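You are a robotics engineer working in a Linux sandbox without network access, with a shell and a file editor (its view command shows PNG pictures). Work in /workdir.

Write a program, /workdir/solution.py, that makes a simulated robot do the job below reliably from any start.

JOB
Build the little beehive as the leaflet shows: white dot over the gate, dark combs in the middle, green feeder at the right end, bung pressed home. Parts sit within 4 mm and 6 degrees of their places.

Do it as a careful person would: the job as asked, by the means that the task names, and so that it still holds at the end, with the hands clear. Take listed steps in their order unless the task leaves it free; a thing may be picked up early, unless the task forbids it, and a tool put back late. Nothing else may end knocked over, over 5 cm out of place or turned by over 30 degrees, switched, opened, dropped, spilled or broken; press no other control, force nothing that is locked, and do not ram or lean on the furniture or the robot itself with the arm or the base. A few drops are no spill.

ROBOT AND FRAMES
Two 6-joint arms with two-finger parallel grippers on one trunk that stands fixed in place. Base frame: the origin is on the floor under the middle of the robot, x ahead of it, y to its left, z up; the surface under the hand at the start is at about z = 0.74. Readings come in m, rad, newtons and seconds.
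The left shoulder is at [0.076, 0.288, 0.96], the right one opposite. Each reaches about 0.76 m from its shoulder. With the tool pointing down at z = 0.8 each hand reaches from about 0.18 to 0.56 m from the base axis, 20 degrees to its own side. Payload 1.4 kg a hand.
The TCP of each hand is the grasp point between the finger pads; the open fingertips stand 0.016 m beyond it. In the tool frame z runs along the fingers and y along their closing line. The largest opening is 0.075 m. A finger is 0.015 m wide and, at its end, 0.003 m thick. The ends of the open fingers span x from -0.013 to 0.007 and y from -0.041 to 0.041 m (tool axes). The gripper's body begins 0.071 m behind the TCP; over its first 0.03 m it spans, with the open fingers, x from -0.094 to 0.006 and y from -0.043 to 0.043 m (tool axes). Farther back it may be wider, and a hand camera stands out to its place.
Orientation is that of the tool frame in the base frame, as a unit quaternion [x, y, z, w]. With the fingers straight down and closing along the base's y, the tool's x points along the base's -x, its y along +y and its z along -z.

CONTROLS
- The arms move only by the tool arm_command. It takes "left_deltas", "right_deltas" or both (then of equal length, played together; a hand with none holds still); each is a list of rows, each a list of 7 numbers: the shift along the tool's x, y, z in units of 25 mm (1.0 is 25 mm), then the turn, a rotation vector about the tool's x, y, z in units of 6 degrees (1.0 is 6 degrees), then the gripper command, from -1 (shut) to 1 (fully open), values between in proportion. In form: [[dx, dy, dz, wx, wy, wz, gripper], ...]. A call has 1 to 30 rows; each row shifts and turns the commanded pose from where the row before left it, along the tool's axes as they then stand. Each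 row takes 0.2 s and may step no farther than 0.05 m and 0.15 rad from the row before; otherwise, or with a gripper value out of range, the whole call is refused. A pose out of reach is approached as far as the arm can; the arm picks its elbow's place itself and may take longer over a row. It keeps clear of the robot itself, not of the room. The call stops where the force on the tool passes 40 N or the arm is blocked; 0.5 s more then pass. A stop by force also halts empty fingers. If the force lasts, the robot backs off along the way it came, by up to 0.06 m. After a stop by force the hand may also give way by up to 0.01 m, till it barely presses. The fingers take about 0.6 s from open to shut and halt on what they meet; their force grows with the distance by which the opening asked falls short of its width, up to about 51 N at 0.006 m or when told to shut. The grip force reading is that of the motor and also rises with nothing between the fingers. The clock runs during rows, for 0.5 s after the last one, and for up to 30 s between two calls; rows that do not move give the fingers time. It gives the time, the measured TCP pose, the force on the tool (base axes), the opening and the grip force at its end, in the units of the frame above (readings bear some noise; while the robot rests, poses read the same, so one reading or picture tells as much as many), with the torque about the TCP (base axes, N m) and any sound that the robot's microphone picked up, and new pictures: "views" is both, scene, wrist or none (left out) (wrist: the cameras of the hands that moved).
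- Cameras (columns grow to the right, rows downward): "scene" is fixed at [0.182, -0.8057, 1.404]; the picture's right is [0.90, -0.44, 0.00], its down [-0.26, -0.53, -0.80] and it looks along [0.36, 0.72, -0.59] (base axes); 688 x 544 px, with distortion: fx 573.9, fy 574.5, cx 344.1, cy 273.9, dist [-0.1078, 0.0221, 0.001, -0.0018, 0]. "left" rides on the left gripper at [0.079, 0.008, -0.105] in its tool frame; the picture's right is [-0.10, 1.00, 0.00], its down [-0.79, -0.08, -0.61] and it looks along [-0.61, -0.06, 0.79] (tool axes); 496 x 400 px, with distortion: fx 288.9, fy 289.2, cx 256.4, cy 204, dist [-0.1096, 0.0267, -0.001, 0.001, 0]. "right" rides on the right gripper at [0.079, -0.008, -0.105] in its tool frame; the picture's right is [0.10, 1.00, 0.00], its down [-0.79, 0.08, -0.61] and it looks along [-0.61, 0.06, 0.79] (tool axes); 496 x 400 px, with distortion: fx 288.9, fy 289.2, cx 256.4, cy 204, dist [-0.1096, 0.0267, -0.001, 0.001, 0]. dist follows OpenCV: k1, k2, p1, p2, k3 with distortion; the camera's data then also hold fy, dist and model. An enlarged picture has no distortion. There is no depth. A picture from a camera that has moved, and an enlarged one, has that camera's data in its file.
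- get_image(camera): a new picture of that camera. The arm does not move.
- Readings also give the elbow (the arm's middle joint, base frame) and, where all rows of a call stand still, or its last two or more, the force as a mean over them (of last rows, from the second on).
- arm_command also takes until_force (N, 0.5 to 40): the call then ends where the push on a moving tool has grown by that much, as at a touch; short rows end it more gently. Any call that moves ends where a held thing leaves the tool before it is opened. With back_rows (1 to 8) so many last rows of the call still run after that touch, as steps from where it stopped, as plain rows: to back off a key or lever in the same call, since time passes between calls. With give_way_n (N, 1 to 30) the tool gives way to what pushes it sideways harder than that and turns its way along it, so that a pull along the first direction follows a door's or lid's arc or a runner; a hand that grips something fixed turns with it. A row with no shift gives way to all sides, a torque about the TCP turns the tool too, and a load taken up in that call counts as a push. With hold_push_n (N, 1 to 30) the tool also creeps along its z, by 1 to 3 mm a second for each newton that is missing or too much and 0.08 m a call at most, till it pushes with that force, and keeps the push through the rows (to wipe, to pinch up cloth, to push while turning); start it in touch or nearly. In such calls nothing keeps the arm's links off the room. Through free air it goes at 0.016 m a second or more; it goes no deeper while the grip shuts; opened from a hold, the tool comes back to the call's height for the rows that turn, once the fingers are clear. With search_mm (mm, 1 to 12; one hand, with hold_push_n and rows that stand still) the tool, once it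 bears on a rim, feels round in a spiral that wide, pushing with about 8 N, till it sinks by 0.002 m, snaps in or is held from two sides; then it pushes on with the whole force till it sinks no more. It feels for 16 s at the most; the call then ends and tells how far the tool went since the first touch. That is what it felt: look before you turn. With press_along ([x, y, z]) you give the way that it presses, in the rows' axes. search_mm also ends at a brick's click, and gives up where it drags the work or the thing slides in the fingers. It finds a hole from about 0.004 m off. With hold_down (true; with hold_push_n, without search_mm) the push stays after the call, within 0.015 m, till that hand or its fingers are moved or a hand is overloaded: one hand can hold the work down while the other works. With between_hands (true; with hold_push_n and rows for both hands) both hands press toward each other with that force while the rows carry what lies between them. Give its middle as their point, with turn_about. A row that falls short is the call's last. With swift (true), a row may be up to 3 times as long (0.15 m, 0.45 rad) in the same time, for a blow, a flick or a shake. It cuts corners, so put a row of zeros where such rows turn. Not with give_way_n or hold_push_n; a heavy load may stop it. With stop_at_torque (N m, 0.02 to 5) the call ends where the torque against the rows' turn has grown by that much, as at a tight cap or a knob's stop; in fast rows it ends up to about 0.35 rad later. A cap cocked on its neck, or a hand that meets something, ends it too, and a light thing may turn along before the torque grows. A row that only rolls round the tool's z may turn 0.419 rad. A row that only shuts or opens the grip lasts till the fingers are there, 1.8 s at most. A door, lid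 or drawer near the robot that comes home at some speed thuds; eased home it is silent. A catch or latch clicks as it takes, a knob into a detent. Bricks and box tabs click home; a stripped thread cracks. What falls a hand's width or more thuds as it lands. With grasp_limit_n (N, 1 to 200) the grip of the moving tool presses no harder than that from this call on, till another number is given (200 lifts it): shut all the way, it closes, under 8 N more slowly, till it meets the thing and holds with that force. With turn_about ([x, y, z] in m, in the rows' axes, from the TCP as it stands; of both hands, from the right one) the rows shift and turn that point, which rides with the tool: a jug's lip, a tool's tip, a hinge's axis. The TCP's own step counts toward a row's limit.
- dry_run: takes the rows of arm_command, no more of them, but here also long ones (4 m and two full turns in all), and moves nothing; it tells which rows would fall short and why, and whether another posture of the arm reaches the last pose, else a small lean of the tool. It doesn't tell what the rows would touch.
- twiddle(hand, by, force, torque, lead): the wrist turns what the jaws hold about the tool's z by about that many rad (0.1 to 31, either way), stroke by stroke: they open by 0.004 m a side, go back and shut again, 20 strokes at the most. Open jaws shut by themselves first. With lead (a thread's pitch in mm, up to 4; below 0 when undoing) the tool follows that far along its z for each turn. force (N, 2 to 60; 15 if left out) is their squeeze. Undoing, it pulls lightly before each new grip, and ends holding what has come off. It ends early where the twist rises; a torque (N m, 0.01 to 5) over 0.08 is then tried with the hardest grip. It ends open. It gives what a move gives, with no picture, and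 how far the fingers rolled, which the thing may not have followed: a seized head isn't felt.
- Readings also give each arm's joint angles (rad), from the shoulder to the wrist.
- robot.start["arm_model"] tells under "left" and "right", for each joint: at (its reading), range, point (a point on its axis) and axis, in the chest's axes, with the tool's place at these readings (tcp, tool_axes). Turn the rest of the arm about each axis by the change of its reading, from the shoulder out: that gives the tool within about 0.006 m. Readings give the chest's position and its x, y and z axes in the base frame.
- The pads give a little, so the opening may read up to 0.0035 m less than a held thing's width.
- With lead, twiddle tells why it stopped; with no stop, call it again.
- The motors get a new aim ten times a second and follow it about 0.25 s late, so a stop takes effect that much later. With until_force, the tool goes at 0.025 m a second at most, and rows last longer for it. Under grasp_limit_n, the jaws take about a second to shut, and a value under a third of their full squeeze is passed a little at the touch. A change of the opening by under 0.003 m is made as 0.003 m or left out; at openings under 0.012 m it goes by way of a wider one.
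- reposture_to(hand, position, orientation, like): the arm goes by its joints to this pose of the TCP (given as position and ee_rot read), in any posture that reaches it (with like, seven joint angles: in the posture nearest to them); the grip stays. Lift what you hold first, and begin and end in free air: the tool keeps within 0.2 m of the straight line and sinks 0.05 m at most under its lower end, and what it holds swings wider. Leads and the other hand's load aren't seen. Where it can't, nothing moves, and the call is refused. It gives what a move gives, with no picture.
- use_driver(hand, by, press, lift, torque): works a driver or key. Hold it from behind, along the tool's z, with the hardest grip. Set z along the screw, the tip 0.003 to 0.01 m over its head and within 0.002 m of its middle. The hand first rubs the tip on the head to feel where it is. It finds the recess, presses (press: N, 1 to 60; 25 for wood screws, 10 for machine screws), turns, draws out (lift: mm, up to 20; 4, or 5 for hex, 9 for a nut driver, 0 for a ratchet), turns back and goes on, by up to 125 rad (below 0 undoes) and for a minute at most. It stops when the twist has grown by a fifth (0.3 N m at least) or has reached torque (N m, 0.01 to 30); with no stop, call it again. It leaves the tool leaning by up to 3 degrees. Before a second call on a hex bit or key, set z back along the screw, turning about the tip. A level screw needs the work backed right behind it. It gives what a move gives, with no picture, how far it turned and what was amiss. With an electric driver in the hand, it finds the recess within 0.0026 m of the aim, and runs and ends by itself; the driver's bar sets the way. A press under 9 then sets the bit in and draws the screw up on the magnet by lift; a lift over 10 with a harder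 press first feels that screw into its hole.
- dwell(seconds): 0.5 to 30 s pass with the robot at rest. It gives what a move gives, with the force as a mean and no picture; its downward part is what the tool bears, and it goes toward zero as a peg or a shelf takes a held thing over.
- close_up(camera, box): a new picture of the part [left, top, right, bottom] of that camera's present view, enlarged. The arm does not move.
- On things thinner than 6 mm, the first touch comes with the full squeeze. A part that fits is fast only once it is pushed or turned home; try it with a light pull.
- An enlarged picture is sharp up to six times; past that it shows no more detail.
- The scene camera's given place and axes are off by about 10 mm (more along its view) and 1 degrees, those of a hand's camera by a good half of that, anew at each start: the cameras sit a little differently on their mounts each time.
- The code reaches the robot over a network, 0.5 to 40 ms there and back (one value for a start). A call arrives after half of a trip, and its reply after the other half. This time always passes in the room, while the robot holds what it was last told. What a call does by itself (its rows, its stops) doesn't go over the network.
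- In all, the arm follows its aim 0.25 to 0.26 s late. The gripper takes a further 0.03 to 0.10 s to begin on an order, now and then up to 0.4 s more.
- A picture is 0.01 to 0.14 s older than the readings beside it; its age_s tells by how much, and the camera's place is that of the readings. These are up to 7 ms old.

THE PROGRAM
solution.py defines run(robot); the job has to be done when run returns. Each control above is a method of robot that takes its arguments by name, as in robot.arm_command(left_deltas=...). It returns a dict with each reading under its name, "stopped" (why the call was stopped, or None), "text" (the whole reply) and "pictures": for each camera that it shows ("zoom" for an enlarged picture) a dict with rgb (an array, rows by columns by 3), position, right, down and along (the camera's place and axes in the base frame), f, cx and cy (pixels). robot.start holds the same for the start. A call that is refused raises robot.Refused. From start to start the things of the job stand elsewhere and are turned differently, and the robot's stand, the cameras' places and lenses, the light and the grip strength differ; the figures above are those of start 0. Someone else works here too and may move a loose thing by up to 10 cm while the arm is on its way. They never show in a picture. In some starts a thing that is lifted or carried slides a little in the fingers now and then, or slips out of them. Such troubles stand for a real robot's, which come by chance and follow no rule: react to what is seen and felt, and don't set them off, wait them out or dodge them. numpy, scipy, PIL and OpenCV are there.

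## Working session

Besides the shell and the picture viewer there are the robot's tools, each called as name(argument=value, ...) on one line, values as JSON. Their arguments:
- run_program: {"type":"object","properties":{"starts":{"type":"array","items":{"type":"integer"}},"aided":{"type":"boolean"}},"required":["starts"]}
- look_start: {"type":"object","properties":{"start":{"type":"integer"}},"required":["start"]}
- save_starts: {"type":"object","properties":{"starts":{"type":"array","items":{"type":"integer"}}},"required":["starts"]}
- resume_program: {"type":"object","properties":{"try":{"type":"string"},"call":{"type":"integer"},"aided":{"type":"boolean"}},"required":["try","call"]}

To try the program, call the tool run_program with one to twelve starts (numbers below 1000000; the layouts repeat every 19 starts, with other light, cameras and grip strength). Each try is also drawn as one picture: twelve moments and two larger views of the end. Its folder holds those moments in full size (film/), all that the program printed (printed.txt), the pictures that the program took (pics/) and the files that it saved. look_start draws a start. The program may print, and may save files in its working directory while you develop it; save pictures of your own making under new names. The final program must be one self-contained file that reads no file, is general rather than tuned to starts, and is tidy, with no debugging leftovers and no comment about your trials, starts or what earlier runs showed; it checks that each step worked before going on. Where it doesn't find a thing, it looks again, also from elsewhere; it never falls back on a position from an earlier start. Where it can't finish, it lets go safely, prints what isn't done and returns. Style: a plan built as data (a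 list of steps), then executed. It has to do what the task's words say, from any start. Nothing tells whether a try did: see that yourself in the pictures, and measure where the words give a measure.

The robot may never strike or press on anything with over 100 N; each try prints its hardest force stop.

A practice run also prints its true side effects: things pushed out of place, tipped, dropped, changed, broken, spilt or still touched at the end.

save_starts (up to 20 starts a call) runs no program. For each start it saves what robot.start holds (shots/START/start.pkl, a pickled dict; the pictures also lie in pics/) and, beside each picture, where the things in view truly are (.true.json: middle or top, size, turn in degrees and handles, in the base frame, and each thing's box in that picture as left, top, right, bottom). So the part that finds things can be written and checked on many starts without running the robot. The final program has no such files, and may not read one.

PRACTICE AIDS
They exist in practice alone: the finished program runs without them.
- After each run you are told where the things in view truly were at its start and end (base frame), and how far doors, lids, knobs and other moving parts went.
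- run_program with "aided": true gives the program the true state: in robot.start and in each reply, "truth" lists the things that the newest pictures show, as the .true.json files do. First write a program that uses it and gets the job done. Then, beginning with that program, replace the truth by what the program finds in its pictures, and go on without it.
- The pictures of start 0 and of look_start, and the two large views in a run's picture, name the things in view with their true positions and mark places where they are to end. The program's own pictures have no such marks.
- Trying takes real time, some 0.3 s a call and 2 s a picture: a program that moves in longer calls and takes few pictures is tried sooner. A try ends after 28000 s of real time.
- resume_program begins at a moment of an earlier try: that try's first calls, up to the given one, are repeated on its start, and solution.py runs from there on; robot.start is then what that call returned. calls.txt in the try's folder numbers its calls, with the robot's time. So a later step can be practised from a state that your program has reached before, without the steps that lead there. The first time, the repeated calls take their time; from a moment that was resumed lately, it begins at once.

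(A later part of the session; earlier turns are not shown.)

```bash
cd /workdir/dev; cat s8_job.py
```

```text
from s7_cell import *  #dev

# ---------------------------------------------------------------- the job


class Mouth:
    """A tight spot, met `height` above the seat by the part's section at `level`. All in mm."""

    def __init__(self, height, within, level=0, aside=(0, 0)):
        self.height, self.within, self.key = height / 1000, within, pose((0, 0, level / 1000))
        tight, wide = 1.5 * np.eye(2)[np.argsort(within)]
        self.aims = (np.array([0 * tight, 0 * tight, tight, -tight, wide, -wide]) + aside) / 1000


class Step:
    """Put a part of this name on the one named `on`, at this place (mm), by way of these tight spots.

    A part that is `guided` is set down with a light push, and one that `snaps` is then pressed home.
    One that `covers` shuts in those before it; one that goes `over` another is centred between that and its support.
    """

    def __init__(self, name, on=None, place=(0, 0, 0), mouths=(), guided=True, snaps=False, covers=False, over=None):
        self.name, self.on, self.place, self.mouths = name, on, pose(np.array(place) / 1000), mouths
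        self.guided, self.snaps, self.covers, self.over = guided, snaps, covers, over
        self.play = spread((0.6, 0.6, 2.5), (1.5, 1.5, 0.6)) if guided else spread((2.5, 2.5, 0.2), (0.15, 0.15, 1.5))
        self.part, self.rounds, self.failures, self.accepted = None, 0, 0, False
        self.tries, self.aim_off = 0, np.zeros(3)  # how often it was set down; what that showed the aim to be off by


def slot(name, k):
    return Step(name, "box", (34 * (k - 3.5), 0, 11.3), [Mouth(86, (2.0, 1.5)), Mouth(13.5, (1.5, 0.5), level=85)])


def leaflet_steps():
    return [Step("floor"),
            Step("gate", "floor", (0, -68, 18.5), [Mouth(17.5, (0.6, 1.0))]),
            Step("box", "floor", (0, 17.3, 17.7), [Mouth(18, (1.2, 0.8), aside=(0, 1.7))], covers=True),
            slot("comb", 3), slot("comb", 4),
            slot("foundation", 1), slot("foundation", 2), slot("foundation", 5),
            slot("feeder", 6),
            Step("crown board", "box", (0, 0, 110), [Mouth(0, (0.8, 0.8))], guided=False, covers=True),
            Step("bung", "crown board", (0, 0, 10.5), [Mouth(14, (0.8, 0.8))], snaps=True),
            Step("roof", "box", (0, 0, 97.6), [Mouth(21.4, (1.2, 1.2)), Mouth(0, (0.8, 0.8))], guided=False, covers=True,
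                 over="crown board")]


HOVER = 0.007
LOOSE = (3, 3, 5, 2.5, 2.5, 2.5)
FINGERTIP = pose((0.0069, 0, 0.016))
PUSHES = (19, 21, 23, 25, 27, 29)
SEATED = np.array([0.0012, 0.0012, 0.0002, 0.002, 0.002, 0.012])  # the play of a guided part that has gone home
MOST_ROUNDS = 12


class Builder(Cell):
    """Carries out the steps."""

    def __init__(self, robot, steps):
        super().__init__(robot)
        self.steps, self.site, self.sliding, self.grasp, self.taken = steps, None, False, None, None

    def holder(self):
        return next((arm for arm in self.arms.values() if arm.held), None)

    def check_grip(self, arm):
        if arm.gap < 0.003:
            raise Mishap(f"the {arm.held.name} slipped out")

    def carry(self, arm, T):
        """Takes the held part to a pose."""
        self.travel(arm, T @ inv(arm.held.local), self.sliding)
        self.check_grip(arm)

    # ------------------------------------------------------------ taking and leaving

    def approach(self, arm, part, G):
        """Goes over a grasp, and makes sure that nothing has been moved meanwhile."""
        expected = part.T
        self.travel(arm, raised(expected @ G, 0.04))
        if not self.survey():
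            self.look(arm, part)
            if gap(expected, part.T)[0] < 0.02:
                return
        self.grasp = None
        raise Mishap("something has been moved")

    def close_on(self, arm, part, g, G):
        """Goes down over a grasp and shuts the fingers."""
        arm.settle(raised(part.T @ G, 0.04), LOOSE, tries=3)
        arm.glide(part.T @ G)
        miss = arm.settle(part.T @ G, (2.5, 1.5, 1.8, 2, 2, 2), tries=5)
        self.note("at grasp", miss_of(arm.T, part.T @ G))  #dev
        if miss > 3:
            raise Mishap(f"the fingers did not get to the {part.name}")
        arm.grip(0.0)
        self.note("gap", arm.gap)  #dev
        if not -0.005 < arm.gap - part.kind.width[g] < 0.006:
            self.doubt(part, spread(4, 3))
            raise Mishap(f"the fingers missed the {part.name}")

    def hold(self, arm, part, g):
        """Counts a part as held, and as centred between the fingers."""
        if part.parent not in self.arms.values():
            part.haunts.append((part.parent, part.local))
        part.attach(arm)
        part.local = shifted(part.local, (0, -(part.local @ part.kind.G[g])[1, 3], 0))
        arm.held, self.taken = part, inv(part.kind.G[g])
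        self.belief.reset(part, self.in_hand(arm, (2.5, 0.8, 2.5), 2.5))
        arm.unsettle(spread(1.5, 0.4))

    def take(self, part, hand, g, skew):
        arm, kind, support = self.arms[hand], part.kind, part.parent
        self.park(self.arms[OTHER[hand]])
        G = kind.skewed(skew)[g]
        self.grasp, arm.opening = (part, hand, g), OPEN if skew else kind.opening[g]
        self.approach(arm, part, G)
        self.close_on(arm, part, g, G)
        self.hold(arm, part, g)
        self.sliding = kind.slide[g]
        if skew:
            self.check_swing(arm, part, g)
        if support is not None:
            self.doubt(support.line()[-1], FLAT)
        if not self.sliding:
            arm.servo.bear(kind.weight)
            arm.glide(raised(arm.T, self.planner.headroom(arm, arm.T, kind.rise)))
            self.check_grip(arm)
            self.look(arm, part)

    def check_swing(self, arm, part, g):
        """Sees where a part that the fingers have swung round sits in them; held by its very end, it is drawn back and left."""
        part.local = inv(part.kind.G[g])
        station = part.T
        self.doubt(part, spread((14, 1, 2), (0, 0, 8)))
        arm.relax(arm.q)
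        self.look(arm, part)
        if abs(inv(part.local)[0, 3]) > part.kind.G[:, 0, 3].max() + 0.005:
            self.sliding, self.grasp = True, None
            arm.glide(shifted(arm.T, (station - part.T)[:3, 3] * (1, 1, 0)), 0.005, learn=False)
            self.leave(arm, station)
            raise Mishap(f"the {part.name} has to be taken anew")
        part.haunts.append((None, flat(*part.T[:2, 3], TABLE_Z, yaw_of(part.T))))

    def let_go(self, arm, q, play, support=None):
        part = arm.held
        arm.relax(q)
        self.check_grip(arm)
        arm.grip(min(arm.gap + play, OPEN))
        part.attach(support)
        arm.held, self.sliding = None, False
        if support is None:
            part.T = flat(*part.T[:2, 3], TABLE_Z, yaw_of(part.T))
        self.belief.reset(part, 16 * FLAT if support is None else spread(3, 2))
        arm.unsettle(spread(1.5, 0.4))

    def back_off(self, arm):
        """Draws the hand up and, at the end of the arm's reach, a little inward."""
        inward = unit((shoulder(arm.side) - arm.T[:3, 3]) * (1, 1, 0))
        for way in [height * UP for height in (0.045, 0.03)] + [0.03 * UP + back * inward for back in (0.004, 0.008, 0.015)]:
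            if arm.joints_for(shifted(arm.T, way))[1] > -0.02:
                return arm.glide(shifted(arm.T, way), learn=False)

    def pass_over(self, part, station, hand, g):
        giver, arm, kind = self.holder(), self.arms[hand], part.kind
        self.park(arm)
        self.carry(giver, station)
        giver.settle(station, (6, 6, 6, 2, 2, 3), part.local, tries=3)
        self.look(giver, part)
        self.grasp, arm.opening = (part, hand, g), kind.opening[g]
        self.travel(arm, raised(part.T @ kind.G[g], 0.04))
        self.look(arm, part)
        self.close_on(arm, part, g, kind.G[g])
        giver.held = None
        self.hold(arm, part, g)
        giver.relax(giver.q)
        arm.relax(arm.q, kind.weight)
        giver.grip(kind.opening[g] + 0.01)
        self.back_off(giver)
        self.park(giver)
        self.check_grip(arm)
        self.look(arm, part)

    def set_down(self, part, station):
        """Puts the held part on the table."""
        arm = self.holder()
        self.carry(arm, raised(station, 0.002 if self.sliding else 0.025))
        self.look(arm, part)
        if self.sliding:
            arm.settle(station, (4, 4, 9, 5, 5, 1.5), part.local, tries=3)
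        else:
            arm.settle(raised(station, 0.02), (4, 4, 6, 1.5, 1.5, 2), part.local, tries=4)
        self.leave(arm, station)

    def leave(self, arm, station):
        """Lowers the held part to a place just beneath it, and lets go."""
        part = arm.held
        if not self.sliding:
            arm.glide(raised(station, -0.004) @ inv(part.local), 0.006, learn=False)
        self.let_go(arm, arm.q, 0.02)
        self.back_off(arm)
        self.look(arm, part)

    def lay_down(self, arm):
        """Puts down a part that cannot be carried on; one that hangs askew swings level as it lands."""
        arm.held.local = self.taken
        station = self.planner.refuge(arm)
        self.carry(arm, raised(station, 0.025))
        self.leave(arm, station)

    # ------------------------------------------------------------ fitting parts together

    def enter(self, part, support, place, mouth):
        """Aims the held part at a tight spot by sight, and dips it in."""
        arm = self.holder()

        def height():
            return (part.T @ mouth.key - support.T @ place @ mouth.key)[2, 3] - mouth.height

        for aim in mouth.aims:
            entry = shifted(place, np.r_[aim, mouth.height])
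            if abs(height() - HOVER) > 0.005:
                arm.glide(support.T @ raised(entry, HOVER + 0.001) @ inv(part.local), 0.008, learn=False)
            for _ in range(3):
                self.look(arm, part, support)
                before = arm.q
                off = arm.settle(support.T @ entry @ mouth.key, mouth.within + (3, 1.1, 1.1, 0.7), part.local @ mouth.key, hover=HOVER)
                self.note("aimed", np.array([off]), twist(support.T @ entry @ mouth.key, part.T @ mouth.key), part, support)  #dev
                if np.abs(arm.q - before).max() < 0.025 and off < 1.5:
                    break
            if off > 3:
                raise Mishap(f"the {part.name} cannot be brought over its place")
            q, above = arm.q, height()
            for depth in (0.008, 0.017):
                deep_enough = min(-0.0065, height() - 0.003)
                arm.dip(q, part.local @ mouth.key, above + depth)
                self.check_grip(arm)
                self.note("dipped", twist(support.T @ entry @ mouth.key, part.T @ mouth.key), part, support)  #dev
                if height() < deep_enough if mouth.height else 0.003 - depth < height() < 0.006:
                    return
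        raise Mishap(f"the {part.name} does not go in")

    def seat(self, part, step, support, place):
        """Brings the held part over its place, passes it through the tight spots, and sets it down."""
        arm = self.holder()
        over = raised(place, self.planner.headroom(arm, support.T @ place @ inv(part.local), part.kind.rise + 0.006))
        self.carry(arm, support.T @ over)
        part.haunts.append((support, place))
        if part.kind.rise > step.mouths[0].height + 0.015:
            self.look(arm, part, support)
            arm.settle(support.T @ over, (3, 3, 6, 1.5, 1.5, 1.5), part.local, tries=3)
        for mouth in step.mouths:
            self.enter(part, support, shifted(place, -step.aim_off), mouth)
        q = arm.q
        if step.guided:
            arm.glide(support.T @ place @ inv(part.local), 0.005, learn=False)
            q = arm.joints_for(support.T @ place @ inv(part.local))[0]
            self.note("down", twist(support.T @ place, part.T), part, support)  #dev
            arm.press(2.0, q)
            self.note("pressed", twist(support.T @ place, part.T), part, support)  #dev
        self.doubt(support.line()[-1], FLAT)
        self.let_go(arm, q, 0.008, support)
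        part.local = place @ nudge(step.play @ np.linalg.solve(step.play + spread(1.5, 0.8), twist(place, part.local)))
        self.belief.reset(part, step.play)
        step.tries, step.accepted = step.tries + 1, False
        self.back_off(arm)
        self.look(arm, part, support)
        self.note("left", twist(support.T @ place, part.T), part, support)  #dev
        if not step.guided:
            step.aim_off = np.clip(step.aim_off + 0.6 * (part.local - place)[:3, 3] * (1, 1, 0), -0.002, 0.002)
        elif self.placed(step) and not step.snaps:
            part.local = place @ nudge(np.clip(twist(place, part.local), -SEATED, SEATED))
            self.belief.reset(part, np.diag((SEATED / 2 + 0.0002) ** 2))

    def press_home(self, part):
        """Presses on a part's top with the shut fingertips, harder at each call, and listens for its snap."""
        cost = self.planner.picking(part, part.T[None])[0]
        h, g = np.unravel_index(cost.argmin(), cost.shape)
        arm = self.arms[HANDS[h]]
        self.park(self.arms[OTHER[arm.side]])
        self.grasp, arm.opening = (part, arm.side, g), 0.0
        touch = pose(part.shape.hi[2] * UP, part.kind.G[g, :3, :3]) @ pose((0.002, 0, 0))
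        self.travel(arm, raised(part.T @ touch @ inv(FINGERTIP), 0.015))
        self.look(arm, part, part.parent)
        off = arm.settle(part.T @ touch, (2, 2, 3, 4, 4, 4), FINGERTIP, hover=HOVER)
        self.note("over", off, miss_of(arm.T @ FINGERTIP, part.T @ touch))  #dev
        if off > 2:
            raise Mishap(f"the fingers did not get to the {part.name}")
        arm.dip(arm.q, FINGERTIP, (arm.T @ FINGERTIP - part.T @ touch)[2, 3] + 0.006)
        q, self.heard = arm.q, ""
        self.note("touch", miss_of(arm.T @ FINGERTIP, part.T @ touch), part, part.parent)  #dev
        try:
            arm.push(PUSHES[part.pushes], q)
        finally:
            part.pushes += 1
            part.snapped = "snap" in self.heard or part.pushes == len(PUSHES)
        self.note("push", miss_of(arm.T @ FINGERTIP, part.T @ touch), part, part.parent)  #dev
        arm.relax(q)
        self.doubt(part.parent, 4 * FLAT)
        self.back_off(arm)
        self.look(arm, part, part.parent)

    # ------------------------------------------------------------ working through the steps

    def prepare(self):
        """Gets to know the cameras and the table, and gives each step its part."""
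        self.calibrate()
        self.name_frames()
        self.note("calibrated")  #dev
        self.planner.map_table(Colours(self.overview, []).table)
        pool = list(self.parts)
        for step in self.steps:
            step.part = next(part for part in pool if part.name == step.name)
            pool.remove(step.part)

    def choose_site(self, leeway):
        places = {None: np.eye(4)}
        jobs = []
        for step in self.steps:
            places[step.name] = places[step.on] @ step.place
            if step.on is None or not self.placed(step):
                jobs.append((step.part, places[step.name]))
        self.site = self.planner.site(jobs, leeway)
        self.note("site", self.site[:2, 3] * 1000, math.degrees(yaw_of(self.site)), self.planner.detail)  #dev
        self.watch(np.r_[TABLE_TOP, apply(self.site, self.kinds["box"].skin * (1, 1, 1.8))])

    def goal(self, step):
        return self.site if step.on is None else self.part(step.on).T @ step.place

    def placed(self, step):
        part = step.part
        if part not in self.parts or part.parent in self.arms.values():
            return False
        if step.on is None:
            return self.part("box").parent is part or (self.site is not None and np.less(gap(self.site, part.T), (0.007, 0.04)).all())
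        off = min((twist(goal, part.T) for goal in part.kind.copies(self.goal(step))), key=lambda off: abs(off[5]))
        aside = 0.006 if step.guided else min(0.0017 + 0.0004 * step.tries + 0.001 * step.accepted, 0.0035)
        step.accepted = (np.hypot(*off[:2]) < aside and -0.006 < off[2] < 0.0033 and np.hypot(*off[3:5]) < math.radians(3)
                         and (part.kind.round or abs(off[5]) < math.radians(4)))
        return step.accepted

    def done(self, step):
        return self.placed(step) and (step.part.snapped or not step.snaps)

    def beyond_help(self, step):
        """Whether a part that sits on its support is best left as it is."""
        part = step.part
        loaded = part.name == "box" and len(self.group(part)) > 1
        return step.on is not None and part.parent is self.part(step.on) and (loaded or step.rounds >= MOST_ROUNDS)

    def due(self):
        """The step to work on: that of the part in hand, or else the first one that is open and not shut in."""
        over = [self.done(step) or self.beyond_help(step) for step in self.steps]
        first = max([k for k, step in enumerate(self.steps) if step.covers and over[k]], default=0)
        open_steps = [step for k, step in enumerate(self.steps) if k >= first and not over[k]]
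        return next(iter([step for step in self.steps if step.part.parent in self.arms.values()] + open_steps), None)

    def advance(self, step):
        """Plans a part's way to its place, and carries it out up to where the part is next put down."""
        part = step.part
        if step.snaps and self.placed(step):
            return self.press_home(part)
        if step.over and not step.tries:
            step.place[:2, 3] = np.clip(self.part(step.over).local[:2, 3] / 2, -0.001, 0.001)
        if step.on is None:
            self.choose_site(2 * step.rounds)
        elif step.tries or step.failures:
            self.inspect(part)
        if self.placed(step):
            return None
        moves = self.planner.route(part, self.goal(step), self.holder() is not None and step.failures % 3 == 2)
        self.note("route", part, moves)  #dev
        if moves is None and self.holder():
            return self.lay_down(self.holder())
        if moves is None:
            raise Mishap(f"the {part.name} is out of reach")
        for move in moves:
            if move[0] == "take":
                self.take(part, *move[1:])
                if move[3] and not self.sliding and part.kind.nearest(inv(part.local)) != move[2]:
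                    return None
            elif move[0] == "pass":
                self.pass_over(part, *move[1:])
            elif move is moves[-1] and step.on is not None:
                support = self.part(step.on)
                places = part.kind.copies(step.place)
                return self.seat(part, step, support, min(places, key=lambda place: gap(support.T @ place, move[1])[1]))
            else:
                if step.on is None:
                    self.site = None
                return self.set_down(part, move[1])

    def recover(self, mishap):
        """Gets the hands clear after a mishap, and notes what has to be sought."""
        if self.grasp and not isinstance(mishap, Astray):
            self.planner.shun(*self.grasp)
        self.grasp = None
        for arm in sorted(self.arms.values(), key=lambda arm: arm.held is not None):
            part = arm.held
            if part and arm.gap < 0.003:
                self.lose(part)
                arm.held, self.sliding = None, False
                arm.servo.bear(0.0)
            elif part and self.sliding:
                self.let_go(arm, arm.q, 0.02)
            if not arm.held and not arm.opening:
                arm.grip(min(max(arm.gap, 0.016) + 0.014, OPEN))
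            for _ in range(3):
                if self.planner.clearance(arm) < 0.012:
                    self.back_off(arm)
        if isinstance(mishap, Astray) and mishap.part in self.parts and mishap.part.parent not in self.arms.values():
            self.lose(mishap.part)

    def build(self):
        """Works on till all steps are done or one has failed too often."""
        mishap, step, setbacks = None, None, 0
        while setbacks < 40:
            try:
                if mishap:
                    self.recover(mishap)
                mishap = None
                if step:
                    self.survey()
                self.search()
                if self.lost:
                    return
                if self.steps[0].part is None:
                    self.prepare()
                step = self.due()
                if step is None or step.rounds >= MOST_ROUNDS:
                    return
                step.rounds += 1
                self.keep()  #dev
                self.advance(step)
            except (Mishap, self.robot.Refused) as error:
                self.note("MISHAP", error)  #dev
                mishap, setbacks = error, setbacks + 1
                if step:
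                    step.failures += 1

    def keep(self):  #dev
        pass  #dev

    def finish(self):
        """Puts down what is still held, draws the hands back, and tells what is not done."""
        for attempt in range(5):
            try:
                arm = self.holder()
                if arm and attempt < 2:
                    self.lay_down(arm)
                elif arm:
                    self.leave(arm, self.planner.landing(arm.held))
                for arm in self.arms.values():
                    self.park(arm)
                break
            except (Mishap, self.robot.Refused) as error:
                with contextlib.suppress(Mishap, self.robot.Refused):
                    self.recover(error)
        for part in self.lost:
            print(f"Not found: the {part.name}")
        undone = [step.name for step in self.steps if not self.done(step)]
        print("Not done: " + ", ".join(undone) if undone else "The beehive is built.")


def run(robot):
    builder = Builder(robot, leaflet_steps())
    builder.build()
    builder.finish()
```

```bash
cd /workdir/dev; cat s7_cell.py; cat lab.py; cat lg.sh st.py sr.py
```

```text
from s6_plan import *  #dev
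from scipy.optimize import linear_sum_assignment

# ---------------------------------------------------------------- knowing where things are

FLAT = spread((1, 1, 0.3), (0.05, 0.05, 1))
SCENE = spread((10, 10, 18), 1.2)
GLIMPSED = spread((9, 9, 6), (1, 1, 5))
TABLE_TOP = np.pad(pixels((0.3, -0.45), (0.9, 0.6), 0.05).reshape(-1, 2), ((0, 0), (0, 1))) + TABLE_Z * UP
FRAMES, FRAME_COUNTS = ("comb", "feeder", "foundation"), (2, 1, 3)
TOP_BAR = np.c_[np.zeros(9), np.linspace(-0.048, 0.048, 9), np.full(9, 0.0972)]
DOT = np.insert(np.r_[circle(0.011, 8)[1:], [(0, 0)]] + (0, 0.0654), 1, -0.0735, axis=1)
HALF_TURN = flat(0, 0, 0, math.pi)
SURE = 4.0
FIXTURES = ("rack", "gate block", "leaflet")


class Cell:
    """The robot with all that it knows of the table."""

    def __init__(self, robot):
        self.robot, self.belief, self.kinds = robot, Belief(), make_kinds()
        self.parts, self.lost, self.heard = [], [], ""
        self.arms = {hand: Arm(hand, robot, self.belief, self.on_reply) for hand in HANDS}
        self.scene = Body("scene", None, camera_pose(robot.start["pictures"]["scene"]))
        self.belief.reset(self.scene, SCENE)
        self.overview = View(robot.start["pictures"]["scene"], self.scene)
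        table = [block((250, 1150), (-650, 800), (600, 1000 * TABLE_Z), TABLE)]
        stand = [block((-100, 170), (-420, 420), (800, 925), BLACK), block((-90, 0), (-45, 45), (900, 1700), BLACK)]
        wall = [block((-300, 1200), (-800, -635), (0, 1150), ANY)]
        self.room = [Body("room", Shape(solids, 0.5), np.eye(4)) for solids in (table, stand, wall)]
        self.planner = Planner(self.arms, self.room, self.parts)
        self.watch(TABLE_TOP)
        for name in ("box", "roof", "leaflet", "rack", "floor", "crown board", "gate block", "bung"):
            self.expect(name, place=(*MIDDLE, TABLE_Z))
        for x in RACK_SLOTS:
            self.expect("frame", self.part("rack"), (x / 1000, 0, 0.009))
        self.expect("gate", self.part("gate block"), (0, 0, 0.006))

    def watch(self, points):
        """Has idle arms wait where they leave these points in sight."""
        self.parks = {hand: self.planner.parking(arm, self.scene.T[:3, 3], points) for hand, arm in self.arms.items()}

    def on_reply(self, reply):
        self.heard += str(reply.get("heard") or "")
        for arm in self.arms.values():
            arm.read(reply)

    def note(self, *words):  #dev
        pass  #dev

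    def part(self, name):
        return next(part for part in self.parts + self.lost if part.name == name)

    def group(self, part):
        """A part and all that rides on it."""
        return [part] + [other for other in self.parts + self.lost if part in other.line()[1:]]

    def doubt(self, part, cov):
        self.belief.fade(part, np.ones(6), cov)

    def robot_bodies(self):
        return [body for arm in self.arms.values() for body in arm.bodies()]

    def bodies(self):
        return self.parts + self.room[:1] + self.robot_bodies()

    def travel(self, arm, T, slide=False):
        q, margin = arm.joints_for(T)
        if margin < -0.02:
            raise Mishap("out of reach")
        arm.follow(self.planner.path(arm, np.clip(q, LOW + 0.02, HIGH - 0.02), slide), learn=not slide)

    def park(self, arm):
        if not arm.held and np.abs(arm.q - self.parks[arm.side]).max() > 0.15:
            arm.follow(self.planner.path(arm, self.parks[arm.side]))

    # ------------------------------------------------------------ looking

    def picture(self, camera, box=None):
        reply = self.robot.get_image(camera=camera) if box is None else self.robot.close_up(camera=camera, box=box)
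        return next(iter(reply["pictures"].values()))

    def hand_view(self, arm):
        return View(self.picture(arm.side), arm.camera)

    def scene_view(self, parts, border=0.0):
        """The scene camera's picture, enlarged round these parts."""
        around = np.vstack([apply(part.T, part.shape.corners) for part in parts])
        uv, size = self.overview.project(np.r_[around - border, around + border])[0], self.overview.size
        half = size / 2 * np.clip(((np.ptp(uv, axis=0) + 16) / size).max(), 0.17, 1.0)
        middle = np.clip((uv.min(0) + uv.max(0)) / 2, half, size - half)
        return View(self.picture("scene", [int(k) for k in np.r_[middle - half, middle + half]]), self.scene)

    def fit(self, views, shown=None, span=56):
        """Corrects what is known by these views; tells how well each part fits, leaving out those that do not."""
        shown = list(self.parts if shown is None else shown)
        while shown:
            fit = self.belief.fit(views, shown, self.bodies(), span)
            rated = {part: fit.quality(part) for part in shown}
            bad = [part for part, (share, count, _) in rated.items()
                   if count >= 14 and share < 0.36 and fit.quality(part, creases=True)[0] < 0.55]
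            self.note("fit", fit, views, rated, bad)  #dev
            if not bad:
                self.belief.absorb(fit)
                break
            fit.undo()
            shown = [part for part in shown if part not in bad]
        for part in shown:
            if part.name == "frame":
                self.weigh_colours(part, views)
            elif part.sureness < 3 * SURE:
                self.weigh_sides(part, views)
        return {part: rated[part][2] for part in shown}

    def glance(self, view, part, points, normal):
        """How plainly a view shows these points on a face of a part, and their tones."""
        P, eye = apply(part.T, points), view.camera.T[:3, 3]
        rays, (uv, z) = unit(P - eye), view.project(P)
        seen = view.inside(uv) & (z > 0.02) & (cast(eye, rays, self.bodies())[0] > np.linalg.norm(P - eye, axis=1) - 0.003)
        return seen * np.clip(-5 * rays @ part.T[:3, :3] @ normal - 0.5, 0, 1), tones(sample(view.soft, uv[None])[0])

    def weigh_colours(self, frame, views):
        """Gathers what the colour of a frame's top bar tells of its sort."""
        for view in views:
            plain, tone = self.glance(view, frame, TOP_BAR, UP)
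            dark, green = suits(tone, DARK), suits(tone, GREEN)
            frame.votes += np.array([dark, green, suits(tone, PINE) * (1 - dark) * (1 - green)]) @ plain
        frame.sureness = np.ptp(np.sort(frame.votes)[1:]) / 2

    def support(self, part, view):
        """How well a view bears out the way round that a part stands: by the box's dot, or by the floor's edges."""
        if part.name == "box":
            plain, tone = self.glance(view, part, DOT, (0, -1, 0))
            return plain @ (2 * suits(tone, WHITE) - suits(tone, BLUE))
        edges = Edges(view, part, self.bodies(), 4.0, 1500)
        if not edges.count:
            return 0.0
        edges.match(4)
        found = np.minimum(1.0, 2 * (edges.score * (np.abs(edges.place) < 1.8)).max(1))
        return 0.07 * (found - 0.45)[edges.lit].sum()

    def weigh_sides(self, part, views):
        """Compares a part's looks with those that it would have half a turn round, and keeps the likelier way."""
        ways, support = [part.local, part.local @ HALF_TURN], np.zeros(2)
        for k, part.local in enumerate(ways):
            support[k] = sum(self.support(part, view) for view in views)
        part.sureness += support[0] - support[1]
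        self.note("sides", part.name, support, part.sureness)  #dev
        part.local = ways[int(part.sureness < 0)]
        if part.sureness < 0:
            self.belief.fade(part, np.array([-1, -1, 1, -1, -1, 1]), 0.0)
            part.sureness *= -1

    @staticmethod
    def in_hand(arm, mm, deg):
        """The doubt about a held part's pose that comes from its shifting and turning between the fingers."""
        A = adjoint(inv(arm.held.local))
        return A @ spread(mm, deg) @ A.T

    def best_of(self, part, starts, cov, views):
        """Fits a part on trial from each start and leaves it where it fits best.

        Tells the share and the number of its edge points that were found there.
        """
        group, tried = self.group(part), []
        for part.local in starts:
            trial = Belief()
            trial.reset(part, cov)
            fit = trial.fit(views, group, group + [body for body in self.bodies() if body not in group])
            share, count, _ = fit.quality(creases=True)
            tried.append(((share * count + 2) / (count + 6), share * count, part.local))
        share, found, part.local = max(tried, key=lambda each: each[0] * (each[1] + 2))
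        self.note("best of", part.name, np.array([each[0] for each in tried]) * 10, round(found), twist(starts[0], part.local))  #dev
        return share, found

    def slack(self, part):
        """How far a part may have shifted unnoticed."""
        if isinstance(part.parent, Arm):
            return self.in_hand(part.parent, (10, 2, 10), (3, 7, 3))
        return spread((12, 12, 0.3), (0.05, 0.05, 6)) if part.parent is None else spread((9, 9, 6), (4, 4, 6))

    def round_about(self, part):
        """A part's pose, and those a step or two aside of it or of its last seat; a gate may also hang by one end."""
        if isinstance(part.parent, Arm):
            return [part.local]
        seat = next((local for parent, local in part.haunts[::-1] if parent and parent is part.parent), part.local)
        steps = [(x, 0, 0.002) for x in (-0.018, -0.009, 0.009, 0.018)] + [(0, y, 0.002) for y in (-0.009, 0.009)]
        hanging = [seat @ pose((0, 0, 0.009), ry(tilt)) for tilt in (-0.26, 0.26) if part.name == "gate"]
        return [part.local] + [seat @ pose(step) for step in steps] + hanging

    def has_shifted(self, part, views, swivels=()):
        """Moves a part to where it fits clearly better, if there is such a place near by."""
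        start = part.local
        starts = self.round_about(part) + [pose(R=ry(math.radians(angle))) @ start for angle in swivels]
        share_here, found_here = self.best_of(part, [start], 1e-3 * self.slack(part), views)
        share, found = self.best_of(part, starts, self.slack(part), views)
        if share > max(share_here + 0.08, 0.55 * (gap(start, part.local)[1] > 0.2)) and found > 1.15 * found_here + 2:
            return True
        part.local = start
        return False

    def doubt_brushed(self, part):
        """Doubts the places of the things that a heavy part stands so close to that it may have pushed them."""
        if part.kind.weight > 2:
            for other in self.planner.others(part):
                if other.name in FIXTURES and distances(apply(part.T, part.kind.skin), [other]).min() < 0.012:
                    self.doubt(other, 9 * FLAT)

    def look(self, arm, *focus):
        """Looks with a hand and, enlarged round the parts in focus, with the scene camera."""
        views = [self.hand_view(arm), self.scene_view(focus)]
        if arm.held:
            self.doubt(arm.held, self.in_hand(arm, 0.7, 0.7))
        self.doubt_brushed(focus[0])
        fitting = self.fit(views)
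        stacks = {part.line()[-1] for part in focus if part.parent in self.parts and fitting.get(part, 0.0) < 0.35}
        for base in stacks:
            self.doubt(base, 0.5 * self.slack(base))
        fitting, before = self.fit(views) if stacks else fitting, {part: part.local for part in focus}
        suspects = [part for part in focus if fitting.get(part, 0.0) < (0.75 if part.troubled else 0.45)]
        sandwiched = [part for part in suspects if part.parent in fitting and len(self.group(part)) > 1]
        astray = [part for part in suspects if part not in [*fitting, *sandwiched] or self.has_shifted(part, views)]
        if not astray:
            return
        for part in astray:
            if part is arm.held and part not in fitting:
                self.has_shifted(part, views, (-14, 14, -28, 28, -42, 42))
            self.doubt(part, self.slack(part) * (0.1 if part in fitting or part is arm.held else 1.0))
        fitting = self.fit(views, [part for part in self.parts if part in astray or part in fitting])
        for part in astray:
            if part not in fitting:
                part.local = before[part]
                raise Astray([each for each in part.line() if each in self.parts and each not in fitting][-1])

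    def inspect(self, part):
        """Has the free hands look from aside at a part that gave trouble."""
        part.troubled = True
        self.doubt(part, 0.1 * self.slack(part))
        for arm in self.arms.values():
            if not arm.held:
                self.park(self.arms[OTHER[arm.side]])
                with contextlib.suppress(Mishap):
                    self.travel(arm, self.planner.vantage(arm, part))
                self.look(arm, part)
                self.park(arm)

    # ------------------------------------------------------------ searching

    def expect(self, name, parent=None, place=(0, 0, 0)):
        """Adds a part that is still to be found."""
        part = Part(name, self.kinds[name], pose(place))
        part.parent, part.near = parent, (MIDDLE, REACH)
        self.lost.append(part)
        self.belief.reset(part, spread((1.5, 1.5, 0.5), (0.5, 0.5, 1)))
        return part

    def lose(self, part):
        """Counts a part, with all that rides on it, as not where it was."""
        if part.parent not in self.arms.values():
            part.haunts.append((part.parent, part.local))
        part.attach(None)
        part.near, group = (part.T[:2, 3], np.full(2, 0.25)), self.group(part)
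        self.lost += [each for each in group if each not in self.lost]
        self.parts[:] = [each for each in self.parts if each not in group]
        part.sureness = np.inf if np.isinf(part.sureness) else 0.0

    def glimpsed(self, part, camera):
        """The doubt about a part that stands on a line of sight, at a height that is as unsure as the camera is."""
        ray = apply(inv(part.T), camera.T[:3, 3]) - part.shape.centre
        along = np.diag([0.0, 0, 0, 1, 1, 0])
        along[:3, 2] = ray / ray[2]
        J = along @ self.belief.sway(camera, part.T)
        return GLIMPSED + J @ self.belief.P @ J.T

    def plant(self, part, camera):
        """Stands a part on the table; where it seemed to hover or lean, the camera is mostly to blame."""
        seen, level = inv(camera.T) @ part.T, flat(*part.T[:2, 3], TABLE_Z, yaw_of(part.T))
        self.belief.lean(self.belief.sway(camera, part.T)[2:5], twist(part.T, level)[2:5], GLIMPSED[2:5, 2:5])
        eye, middle = camera.T[:3, 3], apply(camera.T @ seen, part.shape.centre)
        middle += (eye - middle) * (TABLE_Z + part.shape.centre[2] - middle[2]) / (eye - middle)[2]
        part.T = flat(*middle, yaw_of(camera.T @ seen)) @ pose(-part.shape.centre)

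    def spot(self, part, colours):
        """Seeks a lost part in one view, where it has been and where its colours are; its edges must fit too."""
        group, last = self.group(part), part.T
        colours.explain(self.parts)
        options = [(parent, local) for parent, local in part.haunts[:-3:-1] if parent not in self.lost]
        options += [(None, T) for _, T in colours.candidates(group, pose(TABLE_Z * UP), part.kind.turns, *part.near)]
        for part.parent, part.local in options:
            score, seen = colours.score(group)
            self.note("candidate", part, score, seen)  #dev
            if part.parent is None and (score < 0.2 or seen < 0.45):
                continue
            view = self.scene_view(group, 0.012) if colours.view.camera is self.scene else colours.view
            ways = self.round_about(part) if part.parent else [part.local]
            ways += [part.local @ HALF_TURN] * (part.sureness < SURE)
            share, _ = self.best_of(part, ways, spread(7, 6) if part.parent else self.glimpsed(part, view.camera), [view])
            self.note("tried", part, colours.score(group)[0], share)  #dev
            if share > 0.45 and colours.score(group)[0] + share > (0.8 if part.name == "leaflet" or part.parent else 1.1):
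                if part.parent is None:
                    self.plant(part, view.camera)
                self.belief.reset(part, spread(4, 3) if part.parent else spread((100, 100, 0.3), (0.05, 0.05, 10)))
                self.lost[:] = [each for each in self.lost if each not in group]
                self.parts += group
                self.fit([view], group, 14)
                return
        part.parent, part.local = None, last

    def name_frames(self):
        """Shares out the names among the frames in the rack by the colours that they have shown."""
        frames, sorts = [part for part in self.parts if part.name == "frame"], np.repeat(range(3), FRAME_COUNTS)
        shares = np.array([frame.votes / (frame.votes.sum() + 2) for frame in frames])
        for frame, sort in zip(frames, sorts[linear_sum_assignment(shares[:, sorts], maximize=True)[1]]):
            frame.name, frame.kind, frame.sureness = FRAMES[sort], self.kinds[FRAMES[sort]], np.inf
            frame.shape = frame.kind.shape
        self.note("frames", *[f"{frame.name[:3]}{frame.votes.round()}" for frame in frames])  #dev

    def study(self, view):
        """Corrects what is known by a view, and seeks the lost parts in it."""
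        self.fit([view])
        colours, tried = None, []
        while roots := [part for part in self.lost if part.parent is None and part not in tried]:
            if colours is None or gap(colours.stance, view.camera.T)[1] > 0.008:
                colours, tried = Colours(view, self.robot_bodies() + self.room[1:2]), []
            tried.append(roots[0])
            self.spot(roots[0], colours)

    def look_out(self, hand, azimuth, reach, lean):
        """Takes a hand high over the table and studies what it sees from there."""
        arm, azimuth = self.arms[hand], SIDE[hand] * math.radians(azimuth)
        at = shoulder(hand) + [reach * math.cos(azimuth), reach * math.sin(azimuth), 0.03]
        self.park(self.arms[OTHER[hand]])
        self.travel(arm, pose(at, tool_axes(1.3 * azimuth, math.radians(lean))))
        self.study(self.hand_view(arm))

    def survey(self):
        """Checks from above that the things on the table stand where they did; seeks and tells those that do not."""
        things = [part for part in self.parts if part.name != "leaflet"]
        fitting = self.fit([self.scene_view(things)], span=14)
        strays = [part for part in things if part.parent is None and part.alarms < 3
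                  and np.median([fitting.get(each, 0.0) for each in self.group(part)]) < 0.35]
        for part in strays:
            self.note("stray", part.name)  #dev
            part.alarms += 1
            self.lose(part)
        if strays:
            self.study(View(self.picture("scene"), self.scene))
        return strays

    def unknown(self):
        return self.lost + [part for part in self.parts if part.sureness < SURE]

    def search(self):
        """Looks from above and then from ever more places, till all parts are found and known for sure.

        A fixture that holds nothing is done without; the arms still keep clear of where it was seen.
        """
        if not self.unknown():
            return
        for arm in self.arms.values():
            self.park(arm)
        self.study(View(self.picture("scene"), self.scene))
        places = [(hand, azimuth, reach, lean) for hand in HANDS for azimuth in (35, 10, -20, -45)
                  for reach, lean in ((0.38, 20), (0.28, 0)) if not self.arms[hand].held]

        def aside(hand, azimuth, reach, lean):
            aim = shoulder(hand) + (reach + 0.03 + 0.007 * lean) * rz(SIDE[hand] * math.radians(azimuth))[:, 0]
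            return np.linalg.norm(aim[:2] - self.unknown()[0].line()[-1].T[:2, 3])

        while self.unknown() and places:
            places.sort(key=lambda place: aside(*place))
            with contextlib.suppress(Mishap):
                self.look_out(*places.pop(0))
        for part in [part for part in self.lost if part.name in FIXTURES and len(self.group(part)) == 1]:
            self.lost.remove(part)
            if part.haunts:
                self.parts.append(part)

    def calibrate(self):
        """Learns how far off the cameras and arms are, doubting anew what was learnt while few things were known."""
        self.doubt(self.scene, SCENE)
        for part in self.parts:
            self.doubt(part, spread((8, 8, 0.1), (0, 0, 2)) * (0.01 if part.parent else 1.0))
        for arm in self.arms.values():
            self.belief.reset(arm, arm.unknown)
            self.park(arm)
        self.overview = View(self.picture("scene"), self.scene)
        self.fit([self.overview, self.scene_view([part for part in self.parts if part.name != "leaflet"])], span=14)
        for hand in HANDS:
            for azimuth in (10, -20, -45):
                with contextlib.suppress(Mishap):
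                    self.look_out(hand, azimuth, 0.38, 20)
# development harness
from s8_job import *
from dv import overlay, wire
import pickle, time, traceback
np.set_printoptions(precision=1,suppress=True,linewidth=200)
MM=np.array([1e3,1e3,1e3,57.3,57.3,57.3])
NM={'hive floor':'floor','hive box':'box','crown board':'crown board','hive roof':'roof','cork bung':'bung','entrance gate':'gate','gate block':'gate block','frame rack':'rack','foundation frame':'foundation','comb frame':'comb','frame feeder':'feeder','leaflet':'leaflet'}
def fm(T): return f'({T[0,3]*1000:.0f},{T[1,3]*1000:.0f},{T[2,3]*1000:.0f},{math.degrees(yaw_of(T)):.0f})'
def show(part,r):
    if r is None: return 'NONE'
    k=part.kind; o=''
    def gr(h,g): return f"{h[0]}{math.degrees(math.acos(-k.G[g][2,2])):.0f}{'s' if k.slide[g] else ''}{np.round(k.G[g][:2,3]*1e3).astype(int)}"
    for m in r:
        if m[0]=='take': o+=gr(m[1],m[2])+(f'~{math.degrees(m[3]):.0f}' if m[3] else '')
        if m[0]=='put': o+='>'+fm(m[1])
        if m[0]=='pass': o+='='+fm(m[1])+gr(m[2],m[3])
    return o
class Tap:
    """records all calls"""
    def __init__(s,robot): s.r=robot; s.start=robot.start; s.Refused=robot.Refused; s.log=[]; s.n=0; s.truth={}; s.time=0; s.spent=0
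    def __getattr__(s,name):
        def f(**k):
            t=time.time(); r=getattr(s.r,name)(**k); s.n+=1; s.time=r.get('time_s',s.time); s.spent+=time.time()-t
            s.log.append((name,k,{a:b for a,b in r.items() if a!='pictures'}))
            odd={a:b for a,b in r.items() if not a.startswith(('left','right','chest','time','truth','text','pictures','taken')) and 'times;' not in a and not a.startswith('stop') and b}
            if odd: s.say('REPLY',odd)
            if r.get('truth'): s.truth=r['truth']
            return r
        return f
class Lab(Builder):
    short=False
    def __init__(s,robot):
        s.f=open('log.txt','w'); s.n=0; s.t0=time.time(); s.tap=Tap(robot); s.tap.say=s.say; super().__init__(s.tap,leaflet_steps())
    def say(s,*a): print(f'[{s.tap.n} {s.tap.time:.0f}s {time.time()-s.t0:.0f}]',*a,file=s.f,flush=True)
    def note(s,tag,*w):
        if tag=='fit':
            F,views,rated,bad=w
            s.snaps=getattr(s,'snaps',[])+[(s.n+k,v.camera.T,v.camera.name,v.f,v.c,v.dist,[(p.name,p.T) for p in s.parts+s.robot_bodies()]) for k,v in enumerate(views)]
            for v in views: cv2.imwrite(f'r{s.n:03d}.jpg',v.rgb[...,::-1],[1,95]); cv2.imwrite(f'o{s.n:03d}.jpg',overlay(v,F.edges)[...,::-1]); s.n+=1
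            moved=[f'{b.name[:4]}{twist(st,b.local)*MM}' for b,st in zip(F.free,F.start) if gap(st,b.local)[0]>.002 or gap(st,b.local)[1]>.025]
            s.say(f'  o{s.n-len(views)}',' '.join(f'{p.name[:3]}:{q:.1f}/{n}/{l:.1f}' for p,(q,n,l) in rated.items() if n>=10 and (l<.45 or isinstance(p.parent,Arm))),*moved,'BAD' if bad else '',*[p.name for p in bad])
        elif tag=='calibrated':
            s.say('FOUND',s.report(s.tap.start.get('truth',[])),'scene',twist(camera_pose(s.tap.start['pictures']['scene']),s.scene.T)*MM)
            if s.short: raise SystemError
        elif tag in('candidate','tried'): s.say(tag,w[0].name,fm(w[0].T),*[f'{x:.2f}' for x in w[1:]])
        elif tag=='route': s.say('ROUTE',w[0].name,fm(w[0].T),show(*w),f'{s.planner.last:.1f}')
        elif len(w)>2 and isinstance(w[-1],Part):
            s.say(tag,*[x*MM if np.shape(x)==(6,) else x for x in w[:-2]],'| err',s.err(*w[-2:]))
        else: s.say(tag,*[x*MM if isinstance(x,np.ndarray) and x.shape==(6,) else x for x in w])
    def true(s,p):
        c=apply(p.T,p.shape.centre); T=[t for t in s.tap.truth if NM.get(t['name'])==p.name]
        return min(T,key=lambda t:np.linalg.norm(t['centre']-c)) if T else None
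    def err(s,p,o):
        a,b=s.true(p),s.true(o)
        if not a or not b: return ''
        d=(apply(p.T,p.shape.centre)-apply(o.T,o.shape.centre))-(np.array(a['centre'])-b['centre'])
        return f"{d@o.T[:3,:3]*1e3} t{a['tilt']}"
    def keep(s):
        d={k:v for k,v in s.__dict__.items() if k not in('f','tap','robot','t0','last','n')}; d['snaps']=[]
        for a in s.arms.values(): a.robot=a.on_reply=None
        pickle.dump(d,open(f'state{s.tap.n}.pkl','wb'))
        for a in s.arms.values(): a.robot,a.on_reply=s.tap,s.on_reply
    @classmethod
    def restore(cls,robot,path):
        s=cls.__new__(cls); s.__dict__.update(pickle.load(open(path,'rb'))); s.f=open('log.txt','w'); s.n=0; s.t0=time.time(); s.robot=s.tap=Tap(robot); s.tap.say=s.say; s.tap.n=int(path.split('state')[-1][:-4])
        for a in s.arms.values(): a.robot,a.on_reply=s.tap,s.on_reply
        for a in s.arms.values(): a.servo.restart(a.q)
        s.kinds=make_kinds(); s.planner.shunned={}; s.planner.daring=False
        for h,a in s.arms.items():
            a.shape=palm_shape(); a.camera.shape=a.camera.shape or camera_shape(pose((.0795,SIDE[h]*.008,-.1046),a.camera.local[:3,:3]),a.camera.local)
        for p in s.parts+s.lost:
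            p.kind=s.kinds[p.name]; p.shape=p.kind.shape
            for k,v in Part(p.name,p.kind,p.T).__dict__.items(): p.__dict__.setdefault(k,v)
        for old,new in zip(s.steps[::-1],leaflet_steps()[::-1]):
            old.__dict__.update({k:v for k,v in new.__dict__.items() if k not in('part','rounds','failures','accepted','tries','aim_off') or k not in old.__dict__})
        return s
    def from_truth(s):
        for arm in s.arms.values(): s.park(arm)
        v=View(s.picture('scene'),s.scene); T=list(s.tap.truth); have={t['name'] for t in T}; T+=[t for t in s.tap.start['truth'] if t['name'] not in have]
        s.say([t['name'] for t in T])
        for t in sorted(T,key=lambda t:t['name'] not in('frame rack','gate block')):
            if t['name'] in NM:
                n=NM[t['name']]; s.add(n,flat(*t['centre'][:2],t['foot_top_z'][0],math.radians(t['yaw'])),FLAT,s.part('rack') if n in('comb','foundation','feeder') else s.part('gate block') if n=='gate' else None)
        if not any(p.name=='leaflet' for p in s.parts):
            c=Colours(v,s.robot_bodies()).candidates(s.kinds['leaflet'].shape,pose((0,0,.74)),1,np.array([.85,.05]),(.25,.4)); s.add('leaflet',c[0][1],FLAT*400)
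        s.say([p.name for p in s.parts]); s.fit([v]); s.planner.map_table()
    def report(s,truth):
        o=''
        for p in s.parts:
            T=[t for t in truth if NM.get(t['name'])==p.name]
            if T and p.name!='leaflet':
                c=apply(p.T,p.shape.centre); t=min(T,key=lambda t:np.linalg.norm(t['centre']-c))
                o+=f" {p.name[:3]} {np.linalg.norm(c-t['centre'])*1e3:.0f},{math.degrees(wrap(yaw_of(p.T)-math.radians(t['yaw']),2*math.pi/p.kind.turns)):.0f}"+(f'[{p.sureness:.0f}]' if p.sureness<1e9 else '')
        return o+' LOST '*bool(s.lost)+' '.join(p.name for p in s.lost)
    def save(s):
        s.say('robot calls took',round(s.tap.spent)); pickle.dump((s.tap.start,[(n,k,{a:b for a,b in r.items() if a!='pictures'}) for n,k,r in s.tap.log]),open('log.pkl','wb')); pickle.dump(s.snaps,open('snaps.pkl','wb'))
def go(robot,state=None,cls=None):
    cls=cls or Lab
    c=cls.restore(robot,state) if state else cls(robot)
    try:
        c.build(); c.finish(); c.say('END',[s.name for s in c.steps if not c.done(s)])
    except Exception: c.say(traceback.format_exc())
    finally: c.save()
#!/bin/bash
# usage: lg.sh run [from] [to]  -- short log
f=$(ls -d /workdir/runs/$1* | head -1)/log.txt
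awk -v a=${2:-0} -v b=${3:-99999} '{n=substr($1,2)+0; if(n>=a && n<=b) print}' $f | grep -v "^\[[0-9 s]*\]   o" | grep -v "candidate\|tried\|sides\|best of\|^ \[\|] frames\| down \| pressed \| gap \|REPLY .'stop" | cut -c1-150
# per part: calls, aims, dips, mishaps
import sys,glob,re
for d in sorted(sum([glob.glob('/workdir/runs/'+a+'*') for a in sys.argv[1:]],[])):
    rows=[]; o=''
    for l in open(d+'/log.txt',errors='ignore'):
        m=re.match(r'\[(\d+) (\d+)s \d+\] (\S+) ?(.*)',l)
        if not m:
            if 'Error' in l: o+=' '+l.strip()
            continue
        n,t,tag,rest=m.groups()
        if tag=='ROUTE': rows.append([rest[:4],int(n),0,0,'',re.sub(r'\[[^]]*\]|\([^)]*\)| [\d.]+$','',rest.split(') ',1)[1]).strip()])
        elif rows and tag=='aimed': rows[-1][2]+=1
        elif rows and tag=='dipped': rows[-1][3]+=1
        elif rows and tag=='MISHAP': rows[-1][4]+=' !'+rest[:60]
        elif tag=='END': o+=f' END {n} calls {t}s '+rest
    print(d.split('/')[-1],o); print('   ','; '.join(f'{r[1]} {r[0]} {r[5]} a{r[2]}d{r[3]}{r[4]}' for r in rows))
# sheet of overlays, brightened: run "[n,..]" cols w [raw]
import sys,cv2,glob,numpy as np
sys.path.insert(0,'/workdir/dev')
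from sheet import sheet
run=sys.argv[1]; idx=eval(sys.argv[2]); cols=int(sys.argv[3]); w=int(sys.argv[4]); k='r' if len(sys.argv)>5 else 'o'
run=glob.glob(f'/workdir/runs/{run}*')[0]
g=lambda im:(255*(im/255.)**0.55).astype('uint8')
sheet([(i,g(cv2.imread(f'{run}/{k}{i:03d}.jpg'))[...,::-1]) for i in idx if glob.glob(f'{run}/o{i:03d}.jpg')],'/tmp/s.png',cols,w)
```

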